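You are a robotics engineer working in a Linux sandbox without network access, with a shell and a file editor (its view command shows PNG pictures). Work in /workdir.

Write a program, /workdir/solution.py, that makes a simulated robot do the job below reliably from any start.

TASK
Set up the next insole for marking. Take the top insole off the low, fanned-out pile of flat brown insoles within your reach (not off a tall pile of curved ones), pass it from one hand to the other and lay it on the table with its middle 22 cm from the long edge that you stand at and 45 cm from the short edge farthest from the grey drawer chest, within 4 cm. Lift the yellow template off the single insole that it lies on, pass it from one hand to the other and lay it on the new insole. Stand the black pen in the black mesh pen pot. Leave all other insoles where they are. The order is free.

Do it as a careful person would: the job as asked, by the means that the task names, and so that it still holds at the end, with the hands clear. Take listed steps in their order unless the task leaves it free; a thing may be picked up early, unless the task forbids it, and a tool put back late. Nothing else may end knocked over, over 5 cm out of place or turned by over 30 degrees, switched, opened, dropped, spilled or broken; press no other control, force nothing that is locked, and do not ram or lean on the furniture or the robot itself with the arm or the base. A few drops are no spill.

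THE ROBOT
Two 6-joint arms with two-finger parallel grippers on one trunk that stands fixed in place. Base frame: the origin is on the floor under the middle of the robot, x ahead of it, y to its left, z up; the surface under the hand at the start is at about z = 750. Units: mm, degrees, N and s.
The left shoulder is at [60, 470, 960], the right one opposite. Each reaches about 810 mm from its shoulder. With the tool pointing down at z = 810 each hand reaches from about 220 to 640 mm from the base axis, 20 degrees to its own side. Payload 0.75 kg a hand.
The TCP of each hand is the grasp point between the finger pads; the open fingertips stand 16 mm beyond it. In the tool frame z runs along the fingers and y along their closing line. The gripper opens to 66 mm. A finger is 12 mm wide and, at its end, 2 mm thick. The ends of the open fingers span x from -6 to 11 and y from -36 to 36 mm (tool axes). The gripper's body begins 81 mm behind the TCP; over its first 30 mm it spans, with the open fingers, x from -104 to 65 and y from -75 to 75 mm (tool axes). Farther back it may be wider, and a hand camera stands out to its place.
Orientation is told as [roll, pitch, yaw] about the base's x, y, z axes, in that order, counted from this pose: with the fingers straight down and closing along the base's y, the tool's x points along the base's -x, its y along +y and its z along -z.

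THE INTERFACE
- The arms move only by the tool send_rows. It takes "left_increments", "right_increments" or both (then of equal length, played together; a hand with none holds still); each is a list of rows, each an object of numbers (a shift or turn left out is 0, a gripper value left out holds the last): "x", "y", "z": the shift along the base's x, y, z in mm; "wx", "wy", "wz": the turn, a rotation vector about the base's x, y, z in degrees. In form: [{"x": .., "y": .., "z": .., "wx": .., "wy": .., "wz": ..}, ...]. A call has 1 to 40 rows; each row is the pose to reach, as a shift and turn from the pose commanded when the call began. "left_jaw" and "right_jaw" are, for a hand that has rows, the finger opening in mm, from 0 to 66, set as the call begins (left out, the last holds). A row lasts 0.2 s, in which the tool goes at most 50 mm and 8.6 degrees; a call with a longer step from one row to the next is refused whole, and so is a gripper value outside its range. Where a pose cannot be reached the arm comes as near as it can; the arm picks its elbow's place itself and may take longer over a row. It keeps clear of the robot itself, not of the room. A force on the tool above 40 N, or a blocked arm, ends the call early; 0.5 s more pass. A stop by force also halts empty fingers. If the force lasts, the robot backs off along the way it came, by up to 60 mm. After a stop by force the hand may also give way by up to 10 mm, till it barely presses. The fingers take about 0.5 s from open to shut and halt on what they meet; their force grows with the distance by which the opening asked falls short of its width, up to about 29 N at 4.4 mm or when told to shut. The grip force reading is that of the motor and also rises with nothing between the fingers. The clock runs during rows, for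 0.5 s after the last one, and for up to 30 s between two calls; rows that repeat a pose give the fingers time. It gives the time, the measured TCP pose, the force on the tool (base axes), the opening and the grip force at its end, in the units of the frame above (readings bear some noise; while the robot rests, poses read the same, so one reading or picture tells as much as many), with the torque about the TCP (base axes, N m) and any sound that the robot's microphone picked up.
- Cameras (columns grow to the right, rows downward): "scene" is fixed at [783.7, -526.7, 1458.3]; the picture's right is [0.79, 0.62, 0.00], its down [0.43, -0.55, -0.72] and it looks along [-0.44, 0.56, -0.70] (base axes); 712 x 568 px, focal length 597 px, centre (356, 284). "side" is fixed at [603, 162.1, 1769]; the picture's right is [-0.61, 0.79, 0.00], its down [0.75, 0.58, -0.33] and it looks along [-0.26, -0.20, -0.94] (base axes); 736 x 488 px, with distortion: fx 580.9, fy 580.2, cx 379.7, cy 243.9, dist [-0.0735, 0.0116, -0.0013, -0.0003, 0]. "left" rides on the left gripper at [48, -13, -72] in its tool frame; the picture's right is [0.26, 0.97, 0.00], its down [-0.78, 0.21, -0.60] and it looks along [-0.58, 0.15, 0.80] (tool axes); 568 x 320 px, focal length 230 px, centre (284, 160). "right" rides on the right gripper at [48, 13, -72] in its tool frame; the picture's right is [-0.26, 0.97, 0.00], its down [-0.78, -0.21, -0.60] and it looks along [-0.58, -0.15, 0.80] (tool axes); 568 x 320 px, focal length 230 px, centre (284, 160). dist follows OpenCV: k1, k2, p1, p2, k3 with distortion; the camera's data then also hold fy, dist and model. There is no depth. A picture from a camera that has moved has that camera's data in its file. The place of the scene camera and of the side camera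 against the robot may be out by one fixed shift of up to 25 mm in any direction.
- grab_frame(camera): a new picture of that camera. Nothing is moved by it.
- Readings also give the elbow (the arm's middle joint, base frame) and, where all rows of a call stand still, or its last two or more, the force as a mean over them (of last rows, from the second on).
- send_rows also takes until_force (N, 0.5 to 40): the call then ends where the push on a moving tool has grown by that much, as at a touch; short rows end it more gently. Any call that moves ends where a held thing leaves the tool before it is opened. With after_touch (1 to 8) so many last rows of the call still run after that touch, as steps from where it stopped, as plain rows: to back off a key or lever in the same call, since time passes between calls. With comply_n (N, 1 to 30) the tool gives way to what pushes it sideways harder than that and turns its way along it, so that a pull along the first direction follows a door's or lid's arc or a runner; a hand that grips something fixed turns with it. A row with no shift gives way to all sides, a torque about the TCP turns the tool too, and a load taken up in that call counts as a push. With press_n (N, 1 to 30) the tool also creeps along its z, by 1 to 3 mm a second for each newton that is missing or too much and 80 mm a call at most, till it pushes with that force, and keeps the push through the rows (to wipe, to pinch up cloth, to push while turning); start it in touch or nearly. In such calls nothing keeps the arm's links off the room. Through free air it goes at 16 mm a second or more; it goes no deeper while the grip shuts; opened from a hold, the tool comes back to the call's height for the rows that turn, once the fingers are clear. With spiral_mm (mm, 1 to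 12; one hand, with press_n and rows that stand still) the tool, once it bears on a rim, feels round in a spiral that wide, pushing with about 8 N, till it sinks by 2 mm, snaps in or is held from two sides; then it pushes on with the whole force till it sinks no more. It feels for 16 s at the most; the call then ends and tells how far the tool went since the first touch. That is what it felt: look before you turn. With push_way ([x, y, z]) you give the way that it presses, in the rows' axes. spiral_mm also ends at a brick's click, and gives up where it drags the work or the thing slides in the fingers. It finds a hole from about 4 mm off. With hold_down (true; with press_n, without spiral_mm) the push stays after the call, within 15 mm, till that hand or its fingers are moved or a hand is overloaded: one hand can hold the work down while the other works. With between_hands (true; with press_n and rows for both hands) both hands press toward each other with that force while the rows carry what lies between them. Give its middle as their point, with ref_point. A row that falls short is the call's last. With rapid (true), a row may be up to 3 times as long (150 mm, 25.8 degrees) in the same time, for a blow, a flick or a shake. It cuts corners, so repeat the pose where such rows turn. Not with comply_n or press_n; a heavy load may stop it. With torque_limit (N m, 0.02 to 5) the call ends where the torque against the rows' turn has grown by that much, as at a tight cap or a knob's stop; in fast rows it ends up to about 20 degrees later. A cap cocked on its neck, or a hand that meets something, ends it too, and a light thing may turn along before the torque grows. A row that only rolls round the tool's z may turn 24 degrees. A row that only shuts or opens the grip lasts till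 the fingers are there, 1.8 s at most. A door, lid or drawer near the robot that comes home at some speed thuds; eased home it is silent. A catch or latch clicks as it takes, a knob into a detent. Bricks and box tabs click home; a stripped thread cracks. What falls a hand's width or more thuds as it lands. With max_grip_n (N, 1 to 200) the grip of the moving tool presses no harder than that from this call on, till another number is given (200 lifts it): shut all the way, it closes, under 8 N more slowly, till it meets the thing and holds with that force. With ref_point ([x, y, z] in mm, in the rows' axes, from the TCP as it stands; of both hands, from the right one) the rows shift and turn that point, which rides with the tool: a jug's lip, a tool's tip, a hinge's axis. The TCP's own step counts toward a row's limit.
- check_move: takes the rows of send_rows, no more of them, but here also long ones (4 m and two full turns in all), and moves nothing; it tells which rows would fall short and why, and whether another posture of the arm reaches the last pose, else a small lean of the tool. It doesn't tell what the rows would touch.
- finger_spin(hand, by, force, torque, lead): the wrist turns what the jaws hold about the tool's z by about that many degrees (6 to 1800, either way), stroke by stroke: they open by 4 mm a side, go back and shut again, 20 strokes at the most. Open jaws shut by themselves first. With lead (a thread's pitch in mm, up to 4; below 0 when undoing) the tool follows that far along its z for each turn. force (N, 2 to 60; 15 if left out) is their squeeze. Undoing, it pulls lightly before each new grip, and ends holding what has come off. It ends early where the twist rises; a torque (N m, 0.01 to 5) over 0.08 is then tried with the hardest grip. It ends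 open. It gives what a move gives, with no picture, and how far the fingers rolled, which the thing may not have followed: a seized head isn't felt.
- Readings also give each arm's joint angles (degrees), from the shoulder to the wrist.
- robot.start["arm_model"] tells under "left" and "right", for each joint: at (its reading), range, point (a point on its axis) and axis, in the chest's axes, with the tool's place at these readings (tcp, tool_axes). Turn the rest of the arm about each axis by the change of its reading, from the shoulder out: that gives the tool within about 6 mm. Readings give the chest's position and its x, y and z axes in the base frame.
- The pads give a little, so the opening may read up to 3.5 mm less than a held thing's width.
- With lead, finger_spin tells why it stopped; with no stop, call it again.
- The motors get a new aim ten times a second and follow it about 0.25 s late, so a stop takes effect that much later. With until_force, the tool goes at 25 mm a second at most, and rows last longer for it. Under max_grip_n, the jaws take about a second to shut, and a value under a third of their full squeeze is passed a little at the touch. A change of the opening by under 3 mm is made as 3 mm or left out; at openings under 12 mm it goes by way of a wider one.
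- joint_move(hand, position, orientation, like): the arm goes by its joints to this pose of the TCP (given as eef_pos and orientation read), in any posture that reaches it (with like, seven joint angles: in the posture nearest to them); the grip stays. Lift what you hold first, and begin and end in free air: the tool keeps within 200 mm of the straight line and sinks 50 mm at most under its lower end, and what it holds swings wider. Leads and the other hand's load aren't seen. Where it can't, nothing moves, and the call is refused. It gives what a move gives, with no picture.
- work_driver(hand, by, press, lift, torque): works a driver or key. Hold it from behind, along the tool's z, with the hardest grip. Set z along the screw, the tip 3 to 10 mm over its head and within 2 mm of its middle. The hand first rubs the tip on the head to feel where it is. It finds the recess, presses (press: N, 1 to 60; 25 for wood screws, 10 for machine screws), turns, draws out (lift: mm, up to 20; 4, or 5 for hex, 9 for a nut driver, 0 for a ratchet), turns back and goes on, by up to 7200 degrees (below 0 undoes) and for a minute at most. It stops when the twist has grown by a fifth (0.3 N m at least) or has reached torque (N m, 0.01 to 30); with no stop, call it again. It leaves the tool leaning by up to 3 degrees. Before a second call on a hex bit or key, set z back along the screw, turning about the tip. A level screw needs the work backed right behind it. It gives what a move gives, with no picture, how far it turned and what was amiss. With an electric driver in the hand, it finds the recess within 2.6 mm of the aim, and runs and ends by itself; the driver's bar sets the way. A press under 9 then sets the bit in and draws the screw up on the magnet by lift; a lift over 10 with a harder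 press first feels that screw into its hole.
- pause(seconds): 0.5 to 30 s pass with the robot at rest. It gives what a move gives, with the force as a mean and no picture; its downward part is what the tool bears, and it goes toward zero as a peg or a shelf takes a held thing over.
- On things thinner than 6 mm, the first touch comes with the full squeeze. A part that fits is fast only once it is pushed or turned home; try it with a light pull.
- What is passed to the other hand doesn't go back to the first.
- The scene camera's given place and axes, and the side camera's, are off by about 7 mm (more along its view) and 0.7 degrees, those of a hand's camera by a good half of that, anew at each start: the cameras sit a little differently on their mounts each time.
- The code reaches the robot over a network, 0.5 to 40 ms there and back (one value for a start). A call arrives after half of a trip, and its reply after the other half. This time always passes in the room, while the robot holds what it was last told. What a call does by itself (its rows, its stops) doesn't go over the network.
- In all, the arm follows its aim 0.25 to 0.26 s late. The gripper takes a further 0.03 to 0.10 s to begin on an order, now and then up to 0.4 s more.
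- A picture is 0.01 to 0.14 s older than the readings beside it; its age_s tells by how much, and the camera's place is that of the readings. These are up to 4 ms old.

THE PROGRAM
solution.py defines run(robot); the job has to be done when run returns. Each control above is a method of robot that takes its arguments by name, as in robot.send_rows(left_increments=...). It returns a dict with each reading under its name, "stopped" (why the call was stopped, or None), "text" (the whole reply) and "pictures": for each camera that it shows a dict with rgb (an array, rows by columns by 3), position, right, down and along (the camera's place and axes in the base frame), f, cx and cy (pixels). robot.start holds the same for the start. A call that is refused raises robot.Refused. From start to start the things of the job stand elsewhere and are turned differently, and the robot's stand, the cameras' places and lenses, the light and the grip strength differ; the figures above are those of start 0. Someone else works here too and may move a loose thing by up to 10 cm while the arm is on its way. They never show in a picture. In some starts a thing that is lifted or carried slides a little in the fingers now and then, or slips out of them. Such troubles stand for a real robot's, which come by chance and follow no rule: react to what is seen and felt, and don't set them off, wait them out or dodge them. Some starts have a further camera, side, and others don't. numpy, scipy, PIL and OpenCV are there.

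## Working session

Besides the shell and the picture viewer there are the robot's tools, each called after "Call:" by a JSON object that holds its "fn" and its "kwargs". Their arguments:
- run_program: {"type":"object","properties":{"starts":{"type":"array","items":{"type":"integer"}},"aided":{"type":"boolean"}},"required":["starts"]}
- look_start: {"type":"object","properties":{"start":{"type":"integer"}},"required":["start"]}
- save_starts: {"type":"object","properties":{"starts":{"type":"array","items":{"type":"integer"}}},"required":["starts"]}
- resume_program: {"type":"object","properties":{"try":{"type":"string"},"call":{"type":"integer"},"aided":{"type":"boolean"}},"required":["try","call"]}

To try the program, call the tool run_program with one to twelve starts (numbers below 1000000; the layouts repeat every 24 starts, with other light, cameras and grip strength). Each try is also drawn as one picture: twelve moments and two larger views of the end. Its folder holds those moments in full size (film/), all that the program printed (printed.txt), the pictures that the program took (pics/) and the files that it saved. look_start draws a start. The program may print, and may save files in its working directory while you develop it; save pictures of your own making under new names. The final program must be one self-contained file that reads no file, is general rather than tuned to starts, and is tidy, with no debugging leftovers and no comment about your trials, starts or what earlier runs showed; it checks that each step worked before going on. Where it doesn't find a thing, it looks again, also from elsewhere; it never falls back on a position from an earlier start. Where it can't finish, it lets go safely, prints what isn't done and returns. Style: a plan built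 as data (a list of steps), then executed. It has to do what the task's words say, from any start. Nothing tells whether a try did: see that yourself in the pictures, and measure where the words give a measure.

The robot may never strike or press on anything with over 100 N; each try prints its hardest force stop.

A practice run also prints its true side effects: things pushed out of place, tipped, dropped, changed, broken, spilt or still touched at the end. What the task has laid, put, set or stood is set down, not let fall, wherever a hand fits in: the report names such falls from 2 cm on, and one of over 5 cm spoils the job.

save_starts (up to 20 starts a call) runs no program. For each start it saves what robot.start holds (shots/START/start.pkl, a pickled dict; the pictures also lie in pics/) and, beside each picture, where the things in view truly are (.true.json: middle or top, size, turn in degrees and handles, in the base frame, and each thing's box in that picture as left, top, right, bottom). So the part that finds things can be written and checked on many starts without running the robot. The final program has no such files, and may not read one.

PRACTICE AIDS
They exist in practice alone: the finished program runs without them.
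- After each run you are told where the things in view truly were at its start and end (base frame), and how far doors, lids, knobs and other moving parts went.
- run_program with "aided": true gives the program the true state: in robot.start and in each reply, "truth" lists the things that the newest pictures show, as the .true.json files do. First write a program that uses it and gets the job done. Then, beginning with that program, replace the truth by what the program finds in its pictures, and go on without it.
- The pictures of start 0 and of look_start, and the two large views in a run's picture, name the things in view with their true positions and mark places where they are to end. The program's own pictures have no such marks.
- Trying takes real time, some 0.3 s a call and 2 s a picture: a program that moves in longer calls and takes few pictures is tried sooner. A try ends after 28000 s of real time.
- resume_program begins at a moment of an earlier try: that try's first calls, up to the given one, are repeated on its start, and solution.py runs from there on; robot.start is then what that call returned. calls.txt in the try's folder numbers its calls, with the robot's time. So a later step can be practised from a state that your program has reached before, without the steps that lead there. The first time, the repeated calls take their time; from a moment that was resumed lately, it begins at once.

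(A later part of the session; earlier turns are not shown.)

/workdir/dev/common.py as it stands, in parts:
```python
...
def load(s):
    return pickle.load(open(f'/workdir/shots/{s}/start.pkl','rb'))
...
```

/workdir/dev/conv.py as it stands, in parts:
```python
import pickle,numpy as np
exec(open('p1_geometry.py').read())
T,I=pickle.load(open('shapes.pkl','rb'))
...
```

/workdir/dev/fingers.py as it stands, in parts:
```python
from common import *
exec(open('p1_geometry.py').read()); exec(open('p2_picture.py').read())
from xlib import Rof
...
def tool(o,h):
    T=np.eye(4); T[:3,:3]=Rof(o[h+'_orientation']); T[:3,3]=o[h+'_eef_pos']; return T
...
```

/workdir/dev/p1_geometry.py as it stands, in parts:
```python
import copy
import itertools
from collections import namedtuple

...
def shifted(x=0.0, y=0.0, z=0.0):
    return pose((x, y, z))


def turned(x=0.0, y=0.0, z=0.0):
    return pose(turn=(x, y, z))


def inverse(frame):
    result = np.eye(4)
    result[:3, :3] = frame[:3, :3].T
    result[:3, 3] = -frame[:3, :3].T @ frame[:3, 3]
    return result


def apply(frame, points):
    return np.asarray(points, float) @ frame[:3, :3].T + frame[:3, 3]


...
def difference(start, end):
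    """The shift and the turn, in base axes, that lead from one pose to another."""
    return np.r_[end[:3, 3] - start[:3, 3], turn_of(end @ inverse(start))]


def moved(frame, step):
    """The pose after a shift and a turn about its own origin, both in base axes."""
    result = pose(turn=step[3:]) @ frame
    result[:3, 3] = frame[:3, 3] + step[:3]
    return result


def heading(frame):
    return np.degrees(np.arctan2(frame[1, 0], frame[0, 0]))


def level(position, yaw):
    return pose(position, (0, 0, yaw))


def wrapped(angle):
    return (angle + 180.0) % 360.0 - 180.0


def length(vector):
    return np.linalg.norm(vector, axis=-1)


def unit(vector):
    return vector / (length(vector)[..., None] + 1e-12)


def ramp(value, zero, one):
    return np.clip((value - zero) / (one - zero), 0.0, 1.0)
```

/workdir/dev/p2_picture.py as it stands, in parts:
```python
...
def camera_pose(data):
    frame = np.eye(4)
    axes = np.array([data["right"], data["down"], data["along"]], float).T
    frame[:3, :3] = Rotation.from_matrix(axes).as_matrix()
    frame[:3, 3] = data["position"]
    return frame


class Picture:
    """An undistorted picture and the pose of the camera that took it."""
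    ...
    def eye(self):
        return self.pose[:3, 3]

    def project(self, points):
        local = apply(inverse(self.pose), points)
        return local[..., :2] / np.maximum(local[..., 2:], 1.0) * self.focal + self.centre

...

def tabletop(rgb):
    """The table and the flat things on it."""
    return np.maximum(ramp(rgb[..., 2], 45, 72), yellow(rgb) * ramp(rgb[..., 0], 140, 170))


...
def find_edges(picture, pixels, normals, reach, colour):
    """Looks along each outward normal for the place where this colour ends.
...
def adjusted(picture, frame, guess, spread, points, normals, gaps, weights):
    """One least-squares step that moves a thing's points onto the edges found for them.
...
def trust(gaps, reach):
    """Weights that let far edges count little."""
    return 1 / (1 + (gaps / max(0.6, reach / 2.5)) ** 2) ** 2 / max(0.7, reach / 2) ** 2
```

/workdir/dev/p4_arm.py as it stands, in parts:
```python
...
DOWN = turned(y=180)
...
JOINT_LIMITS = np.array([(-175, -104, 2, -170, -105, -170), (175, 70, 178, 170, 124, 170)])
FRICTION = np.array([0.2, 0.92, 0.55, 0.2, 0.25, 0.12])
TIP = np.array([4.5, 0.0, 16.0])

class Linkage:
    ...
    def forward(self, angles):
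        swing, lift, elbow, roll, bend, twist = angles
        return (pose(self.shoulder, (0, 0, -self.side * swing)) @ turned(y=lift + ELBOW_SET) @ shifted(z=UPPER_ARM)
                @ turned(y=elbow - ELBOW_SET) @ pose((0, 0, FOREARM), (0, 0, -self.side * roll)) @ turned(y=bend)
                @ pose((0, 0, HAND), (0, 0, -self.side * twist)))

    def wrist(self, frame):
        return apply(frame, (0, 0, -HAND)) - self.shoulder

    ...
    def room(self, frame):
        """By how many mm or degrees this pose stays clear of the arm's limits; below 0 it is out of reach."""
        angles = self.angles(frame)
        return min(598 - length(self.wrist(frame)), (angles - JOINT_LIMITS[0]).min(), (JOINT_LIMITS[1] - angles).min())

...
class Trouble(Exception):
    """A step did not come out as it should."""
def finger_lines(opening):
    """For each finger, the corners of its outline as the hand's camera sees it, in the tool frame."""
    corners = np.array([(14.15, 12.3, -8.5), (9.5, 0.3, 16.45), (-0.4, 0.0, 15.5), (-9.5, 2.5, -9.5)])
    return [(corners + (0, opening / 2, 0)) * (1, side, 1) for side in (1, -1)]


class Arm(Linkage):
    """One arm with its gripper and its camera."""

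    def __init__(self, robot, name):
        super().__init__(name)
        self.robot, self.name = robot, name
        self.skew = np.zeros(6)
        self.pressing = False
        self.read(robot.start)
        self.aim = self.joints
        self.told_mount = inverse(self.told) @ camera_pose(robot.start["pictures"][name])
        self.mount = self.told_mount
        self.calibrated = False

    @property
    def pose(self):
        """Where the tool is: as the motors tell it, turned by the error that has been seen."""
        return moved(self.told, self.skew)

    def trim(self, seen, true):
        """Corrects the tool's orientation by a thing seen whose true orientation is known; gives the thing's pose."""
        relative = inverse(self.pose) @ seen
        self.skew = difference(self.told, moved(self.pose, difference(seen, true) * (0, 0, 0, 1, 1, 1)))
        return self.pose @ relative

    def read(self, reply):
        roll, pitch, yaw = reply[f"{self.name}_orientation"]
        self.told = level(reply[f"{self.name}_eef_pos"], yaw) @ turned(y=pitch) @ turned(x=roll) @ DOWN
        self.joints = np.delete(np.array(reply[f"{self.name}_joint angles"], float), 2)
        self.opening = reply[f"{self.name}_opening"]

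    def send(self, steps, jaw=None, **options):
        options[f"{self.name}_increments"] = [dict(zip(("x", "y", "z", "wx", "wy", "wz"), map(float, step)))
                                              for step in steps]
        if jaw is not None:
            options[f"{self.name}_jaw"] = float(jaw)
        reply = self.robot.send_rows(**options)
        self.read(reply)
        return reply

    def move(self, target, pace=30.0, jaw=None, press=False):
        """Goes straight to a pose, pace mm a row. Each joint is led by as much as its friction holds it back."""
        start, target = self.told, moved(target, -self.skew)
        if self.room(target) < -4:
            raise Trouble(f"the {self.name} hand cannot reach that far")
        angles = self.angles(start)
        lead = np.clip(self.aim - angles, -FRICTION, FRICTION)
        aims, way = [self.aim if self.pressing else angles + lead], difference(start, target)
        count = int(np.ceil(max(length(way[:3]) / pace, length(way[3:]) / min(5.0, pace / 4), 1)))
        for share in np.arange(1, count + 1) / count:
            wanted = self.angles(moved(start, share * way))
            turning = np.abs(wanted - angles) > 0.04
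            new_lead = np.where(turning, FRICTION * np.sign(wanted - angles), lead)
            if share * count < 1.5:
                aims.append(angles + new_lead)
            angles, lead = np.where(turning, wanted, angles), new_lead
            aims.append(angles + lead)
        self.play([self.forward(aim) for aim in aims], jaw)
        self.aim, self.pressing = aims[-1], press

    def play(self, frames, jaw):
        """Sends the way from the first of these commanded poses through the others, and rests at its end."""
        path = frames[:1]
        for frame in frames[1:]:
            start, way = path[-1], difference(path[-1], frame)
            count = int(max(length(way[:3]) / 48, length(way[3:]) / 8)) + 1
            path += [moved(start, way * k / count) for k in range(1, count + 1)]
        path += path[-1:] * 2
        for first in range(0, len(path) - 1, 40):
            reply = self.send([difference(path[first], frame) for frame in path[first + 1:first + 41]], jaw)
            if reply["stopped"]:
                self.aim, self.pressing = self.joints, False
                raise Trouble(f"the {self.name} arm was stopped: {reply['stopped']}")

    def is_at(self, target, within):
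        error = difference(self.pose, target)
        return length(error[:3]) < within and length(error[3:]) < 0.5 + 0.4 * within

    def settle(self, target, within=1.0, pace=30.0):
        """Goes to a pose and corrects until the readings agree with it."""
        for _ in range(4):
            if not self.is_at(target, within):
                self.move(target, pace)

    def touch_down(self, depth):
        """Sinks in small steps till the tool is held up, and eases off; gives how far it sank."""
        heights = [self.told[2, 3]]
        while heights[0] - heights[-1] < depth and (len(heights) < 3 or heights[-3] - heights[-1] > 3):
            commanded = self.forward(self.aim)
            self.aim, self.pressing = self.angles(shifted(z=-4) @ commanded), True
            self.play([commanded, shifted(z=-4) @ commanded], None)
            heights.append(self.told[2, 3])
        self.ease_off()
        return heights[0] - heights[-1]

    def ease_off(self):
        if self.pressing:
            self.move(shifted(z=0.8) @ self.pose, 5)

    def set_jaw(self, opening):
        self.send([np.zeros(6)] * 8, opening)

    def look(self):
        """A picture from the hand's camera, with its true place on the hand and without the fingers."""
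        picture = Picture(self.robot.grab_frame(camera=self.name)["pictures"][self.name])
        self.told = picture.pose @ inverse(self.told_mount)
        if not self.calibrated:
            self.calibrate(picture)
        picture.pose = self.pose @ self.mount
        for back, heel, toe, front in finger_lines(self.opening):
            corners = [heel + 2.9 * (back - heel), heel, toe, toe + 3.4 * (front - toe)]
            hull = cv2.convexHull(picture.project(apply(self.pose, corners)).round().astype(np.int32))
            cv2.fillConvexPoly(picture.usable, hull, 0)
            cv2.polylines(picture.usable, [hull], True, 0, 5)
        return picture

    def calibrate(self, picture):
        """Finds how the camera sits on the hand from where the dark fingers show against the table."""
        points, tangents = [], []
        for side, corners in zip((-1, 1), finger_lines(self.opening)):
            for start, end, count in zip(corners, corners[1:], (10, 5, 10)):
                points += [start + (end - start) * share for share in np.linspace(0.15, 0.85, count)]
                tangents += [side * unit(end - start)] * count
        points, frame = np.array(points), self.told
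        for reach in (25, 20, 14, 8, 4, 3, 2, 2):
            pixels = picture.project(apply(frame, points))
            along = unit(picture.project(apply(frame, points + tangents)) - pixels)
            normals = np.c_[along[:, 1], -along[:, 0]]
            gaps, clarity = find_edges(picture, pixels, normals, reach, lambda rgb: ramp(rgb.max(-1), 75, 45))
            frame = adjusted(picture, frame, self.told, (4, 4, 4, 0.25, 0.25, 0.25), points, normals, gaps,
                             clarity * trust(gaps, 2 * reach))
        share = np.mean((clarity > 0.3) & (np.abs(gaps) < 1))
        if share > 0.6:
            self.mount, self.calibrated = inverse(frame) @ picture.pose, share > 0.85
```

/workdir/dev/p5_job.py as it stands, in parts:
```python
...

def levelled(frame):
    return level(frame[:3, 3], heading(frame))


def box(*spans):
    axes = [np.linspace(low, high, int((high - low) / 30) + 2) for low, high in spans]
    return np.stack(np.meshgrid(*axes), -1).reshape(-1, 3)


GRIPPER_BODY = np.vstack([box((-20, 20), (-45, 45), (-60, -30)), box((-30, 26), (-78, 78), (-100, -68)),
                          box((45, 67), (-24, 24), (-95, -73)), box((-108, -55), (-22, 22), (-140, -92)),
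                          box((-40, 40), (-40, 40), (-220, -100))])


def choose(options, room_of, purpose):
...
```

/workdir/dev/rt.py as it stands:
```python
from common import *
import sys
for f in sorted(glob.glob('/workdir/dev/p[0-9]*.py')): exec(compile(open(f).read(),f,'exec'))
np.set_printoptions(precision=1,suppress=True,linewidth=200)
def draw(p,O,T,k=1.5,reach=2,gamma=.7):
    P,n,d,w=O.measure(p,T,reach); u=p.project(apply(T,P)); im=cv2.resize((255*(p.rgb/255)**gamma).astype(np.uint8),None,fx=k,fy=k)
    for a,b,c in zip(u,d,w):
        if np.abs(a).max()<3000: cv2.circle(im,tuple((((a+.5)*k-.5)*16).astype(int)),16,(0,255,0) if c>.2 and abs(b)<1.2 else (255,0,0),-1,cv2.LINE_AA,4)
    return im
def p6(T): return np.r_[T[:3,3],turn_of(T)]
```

```bash
cd /workdir/dev; cp p4_arm.py old4.txt; cp p5_job.py old5.txt; python3 - <<'EOF'
s=open('p1_geometry.py').read()
s=s.replace("import itertools\n","import itertools\n").replace("import copy\n","import contextlib\nimport copy\n")
s=s.replace('''def wrapped(angle):''','''def levelled(frame):
    return level(frame[:3, 3], heading(frame))


def raised(frame, height):
    return shifted(z=height) @ frame


def apart(one, other):
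    """The distance between two poses as seen from above."""
    return length(one[:2, 3] - other[:2, 3])


def wrapped(angle):''')
open('p1_geometry.py','w').write(s)
s=open('p4_arm.py').read()
s=s.replace('''FRICTION = np.array([0.2, 0.92, 0.55, 0.2, 0.25, 0.12])
''','''FRICTION = np.array([0.13, 1.2, 0.33, 0.08, 0.11, 0.05])
JOINT_ERRORS = np.array([1.5, 2.0, 3.5, 3.5, 5.0, 3.5])
''')
s=s.replace('''    def wrist(self, frame):''','''    def slopes(self, angles, carried=np.eye(4)):
        """The shift and turn that one degree of each joint gives to a frame that the tool carries."""
        start = self.forward(angles) @ carried
        return np.array([difference(start, self.forward(angles + step) @ carried) for step in 0.01 * np.eye(6)]).T / 0.01

    def wrist(self, frame):''')
s=s[:s.index("class Arm(Linkage):")]+'''class Arm(Linkage):
    """One arm with its gripper and its camera."""

    def __init__(self, robot, name):
        super().__init__(name)
        self.robot, self.name = robot, name
        self.read(robot.start)
        self.forget_command()
        # The joints' readings are out by a skew, which mostly turns the tool and hardly shifts it where it works.
        lever = self.slopes(self.angles(self.home @ shifted(-200, 0, 150)))[:3]
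        self.skew, self.doubt = np.zeros(6), np.linalg.inv(np.diag(JOINT_ERRORS ** -2) + lever.T @ lever / 4)
        self.told_mount = inverse(self.told) @ camera_pose(robot.start["pictures"][name])
        self.mount, self.mount_share = self.told_mount, 0.0
        self.calibrate(Picture(robot.start["pictures"][name]))

    @property
    def pose(self):
        """Where the tool is: as the motors tell it, corrected by the skew."""
        return self.forward(self.angles(self.told) + self.skew)

    def trim(self, seen, true, spread):
        """Learns the skew from a thing seen whose pose is known to within a spread; gives the corrected sight."""
        carried, error = inverse(self.pose) @ seen, difference(seen, true)
        slopes = self.slopes(self.angles(self.told) + self.skew, carried)
        self.doubt += np.diag((0.12 * JOINT_ERRORS) ** 2) * (0.2, 0.1, 0.1, 0.3, 0.3, 1)
        weights = np.linalg.inv(slopes @ self.doubt @ slopes.T + np.diag(np.square(spread)))
        if error @ weights @ error < 25:
            gain = self.doubt @ slopes.T @ weights
            self.skew, self.doubt = self.skew + gain @ error, self.doubt - gain @ slopes @ self.doubt
        return self.pose @ carried

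    def read(self, reply):
        roll, pitch, yaw = reply[f"{self.name}_orientation"]
        self.told = level(reply[f"{self.name}_eef_pos"], yaw) @ turned(y=pitch) @ turned(x=roll) @ DOWN
        self.opening = reply[f"{self.name}_opening"]

    def forget_command(self):
        self.command, self.lead, self.pressing = self.angles(self.told), np.zeros(6), False

    def send(self, steps, jaw=None):
        options = {} if jaw is None else {f"{self.name}_jaw": float(jaw)}
        options[f"{self.name}_increments"] = [dict(zip(("x", "y", "z", "wx", "wy", "wz"), map(float, step)))
                                              for step in steps]
        reply = self.robot.send_rows(**options)
        self.read(reply)
        if reply["stopped"]:
            self.forget_command()
            raise Trouble(f"the {self.name} arm was stopped: {reply['stopped']}")

    def play(self, commands, jaw=None):
        """Sends the way from the first of these sets of joint angles through the others, and rests at its end."""
        path = [self.forward(commands[0])]
        for command in commands[1:]:
            start, way = path[-1], difference(path[-1], self.forward(command))
            count = int(max(length(way[:3]) / 48, length(way[3:]) / 8)) + 1
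            path += [moved(start, way * k / count) for k in range(1, count + 1)]
        path += path[-1:] * 2
        for first in range(0, len(path) - 1, 40):
            self.send([difference(path[first], frame) for frame in path[first + 1:first + 41]], jaw)
        self.command = commands[-1]

    def move(self, target, pace=30.0, jaw=None):
        """Goes straight to a pose, pace mm a row. Each joint is led by as much as its friction holds it back."""
        start, angles = self.pose, self.angles(self.told)
        if self.room(target) < min(self.room(start), 0) - 6:
            raise Trouble(f"the {self.name} hand cannot reach that far")
        lag = np.clip(self.command - angles, -FRICTION, FRICTION)
        lead = np.clip(self.lead, lag - 0.8, lag + 0.8)
        commands, way = [self.command if self.pressing else angles + lead], difference(start, target)
        count = int(np.ceil(max(length(way[:3]) / pace, length(way[3:]) / min(5.0, pace / 4), 1)))
        for row in range(1, count + 1):
            wanted = self.angles(moved(start, way * row / count)) - self.skew
            turning = np.abs(wanted - angles) > 0.04
            lead = np.where(turning, FRICTION * np.sign(wanted - angles), lead)
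            if row == 1:
                commands.append(angles + lead)
            angles = np.where(turning, wanted, angles)
            commands.append(angles + lead)
        self.play(commands, jaw)
        self.lead, self.pressing = lead, False

    def is_at(self, target, within):
        error = difference(self.pose, target)
        return length(error[:3]) < within and length(error[3:]) < 0.5 + 0.4 * within

    def settle(self, target, within, pace=30.0):
        """Goes to a pose and corrects until the readings agree with it."""
        for _ in range(3):
            if not self.is_at(target, within):
                self.move(target, pace)

    def touch_down(self, depth, step=4.0):
        """Sinks in steps till the tool is held up or has sunk by depth, and eases off; gives how far it sank."""
        heights = [self.told[2, 3]]
        self.move(raised(self.pose, -min(step, depth)), 5)
        heights.append(self.told[2, 3])
        while (rest := depth - heights[0] + heights[-1]) > 0.7 and (len(heights) < 3
                                                                    or heights[-3] - heights[-1] > 0.7 * step):
            self.pressing = True
            self.play([self.command, self.angles(raised(self.forward(self.command), -min(step, rest + 0.5)))])
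            heights.append(self.told[2, 3])
        self.ease_off()
        return heights[0] - heights[-1]

    def ease_off(self):
        """Takes the weight off what the tool has touched, without lifting the tool."""
        if self.pressing:
            angles = self.angles(self.told)
            self.lead = 0.4 * FRICTION * np.sign(self.angles(raised(self.told, 5)) - angles)
            self.play([self.command, angles + self.lead])
            self.pressing = False

    def set_jaw(self, opening):
        self.send([np.zeros(6)] * 8, opening)

    def look(self):
        """A picture from the hand's camera, with its true place on the hand and without the fingers."""
        picture = Picture(self.robot.grab_frame(camera=self.name)["pictures"][self.name])
        self.told = picture.pose @ inverse(self.told_mount)
        if self.mount_share < 0.95 and self.opening > 60:
            self.calibrate(picture)
        picture.pose = self.pose @ self.mount
        for back, heel, toe, front in finger_lines(self.opening):
            corners = [heel + 2.9 * (back - heel), heel, toe, toe + 3.4 * (front - toe)]
            hull = cv2.convexHull(picture.project(apply(self.pose, corners)).round().astype(np.int32))
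            cv2.fillConvexPoly(picture.usable, hull, 0)
            cv2.polylines(picture.usable, [hull], True, 0, 5)
        return picture

    def calibrate(self, picture):
        """Finds how the camera sits on the hand from where the dark fingers show against a lighter ground."""
        points, tangents = [], []
        for side, corners in zip((-1, 1), finger_lines(self.opening)):
            for start, end in zip(corners, corners[1:]):
                points += [start + (end - start) * share for share in np.linspace(0.1, 0.9, 10)]
                tangents += [side * unit(end - start)] * 10
        points = np.array(points)
        for x, y in ((0, 0), (6, 6), (6, -6), (-6, 6), (-6, -6)):
            frame = self.told @ shifted(x, y)
            for reach in (20, 14, 8, 4, 3, 2, 2):
                pixels = picture.project(apply(frame, points))
                along = unit(picture.project(apply(frame, points + tangents)) - pixels)
                normals = np.c_[along[:, 1], -along[:, 0]]
                gaps, clarity = find_edges(picture, pixels, normals, reach, black)
                frame = adjusted(picture, frame, self.told, (4, 4, 4, 0.25, 0.25, 0.25), points, normals, gaps,
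                                 clarity * trust(gaps, 2 * reach))
            share = np.mean((clarity > 0.3) & (np.abs(gaps) < 1))
            if share > self.mount_share:
                self.mount, self.mount_share = inverse(frame) @ picture.pose, share
'''
open('p4_arm.py','w').write(s)
s=open('p2_picture.py').read()
s=s.replace('''def tabletop(rgb):''','''def black(rgb):
    return ramp(rgb.max(-1), 85, 50)


def tabletop(rgb):''')
open('p2_picture.py','w').write(s)
EOF
cat > j3.py <<'EOF'
from rt import *
import re
D=pickle.load(open('j1.pkl','rb')); X=pickle.load(open('j2.pkl','rb'))
def test(nom,sp,errs,show=False):
    global JOINT_ERRORS
    JOINT_ERRORS=np.array(errs,float); E=[]
    for s in sorted({d[0] for d in X}):
        A=ARMS[s]; lever=A.slopes(A.angles(A.home@shifted(*nom)))[:3]; A.skew=np.zeros(6); A.doubt=np.linalg.inv(np.diag(JOINT_ERRORS**-2)+lever.T@lever/sp**2)
        for d in D:
            if d[0]==s and d[1]=='right' and d[3]=='pot':
                A.told=d[4]; seen=A.pose@inverse(d[6]); A.trim(seen,levelled(seen),(999,999,999,1,1,999))
        done=set()
        for x in X:
            if x[0]==s and x[3] not in done:
                done.add(x[3]); A.told=x[4]; T=A.pose@x[5]; E.append(np.r_[T[:3,3]+(0,0,5.5)-x[6][:3],heading(T)-x[6][3]])
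                if show: print(s,x[3],A.skew,E[-1])
    E=np.array(E); print(nom,sp,errs,'mean',E.mean(0),'std',E.std(0))
ARMS={}
for s in {d[0] for d in X}:
    class Fake: start=load(s)
    ARMS[s]=Arm(Fake,'right')
for nom in((-200,0,150),(-100,0,150),(-200,0,50),(-200,0,230),(-100,100,100),(-100,0,0)): test(nom,2,(1.5,2,3.5,3.5,5,3.5))
test((-200,0,150),6,(1.5,2,3.5,3.5,5,3.5)); test((-200,0,150),2,(1.5,2,3.5,3.5,5,3.5),True)
EOF
python3 j3.py
```

```text
(-200, 0, 150) 2 (1.5, 2, 3.5, 3.5, 5, 3.5) mean [ 0.2  3.1 -1.2 -1.3] std [4.9 6.3 1.5 1.1]
(-100, 0, 150) 2 (1.5, 2, 3.5, 3.5, 5, 3.5) mean [ 0.3  2.6 -1.8 -1.3] std [5.3 6.  1.8 1.1]
(-200, 0, 50) 2 (1.5, 2, 3.5, 3.5, 5, 3.5) mean [ 0.5  3.1 -1.7 -1.3] std [5.2 6.5 1.8 1.1]
(-200, 0, 230) 2 (1.5, 2, 3.5, 3.5, 5, 3.5) mean [-0.   3.1 -0.7 -1.3] std [4.7 6.2 2.  1.1]
(-100, 100, 100) 2 (1.5, 2, 3.5, 3.5, 5, 3.5) mean [ 0.5  2.5 -2.1 -1.3] std [5.6 6.1 2.2 1.1]
(-100, 0, 0) 2 (1.5, 2, 3.5, 3.5, 5, 3.5) mean [ 0.9  2.3 -2.8 -1.4] std [6.1 6.2 3.3 1.1]
(-200, 0, 150) 6 (1.5, 2, 3.5, 3.5, 5, 3.5) mean [-0.9  2.7 -1.9 -1.2] std [5.3 5.9 1.8 1.1]
0 ins [0. 0. 0. 0. 0. 0.] [-6.2 17.3  1.6 -1. ]
3 ins [-0.7 -1.   1.7  1.8 -2.6  0. ] [11.5 -3.5 -3.  -1.7]
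3 tpl [-0.7 -1.   1.7  1.8 -2.6  0. ] [ 2.5 -4.1 -2.3  0.3]
4 ins [-0.4  0.7 -1.3  1.   1.9 -1.5] [ 3.9 -1.4  1.4 -2.1]
5 ins [ 1.1 -0.3  0.6 -3.1 -0.9  0. ] [-1.5 -5.6 -0.8 -0.7]
8 ins [-0.3  0.8 -1.3  0.8  2.   2.6] [-0.3  3.9 -1.5 -2.3]
8 tpl [-0.3  0.8 -1.3  0.8  2.   2.6] [-3.3  5.1 -1.9  0. ]
9 ins [-0.7  1.2 -2.1  1.8  3.2 -0.3] [-0.2  1.9 -3.3 -2.9]
9 tpl [-0.7  1.2 -2.1  1.8  3.2 -0.3] [-5.   6.4 -0.3 -0.3]
11 ins [-0.8  1.1 -2.   2.2  2.9 -0.1] [ 4.8  6.1 -2.4 -3.1]
11 tpl [-0.8  1.1 -2.   2.2  2.9 -0.1] [-3.7  7.7 -1.  -0.8]
(-200, 0, 150) 2 (1.5, 2, 3.5, 3.5, 5, 3.5) mean [ 0.2  3.1 -1.2 -1.3] std [4.9 6.3 1.5 1.1]
```

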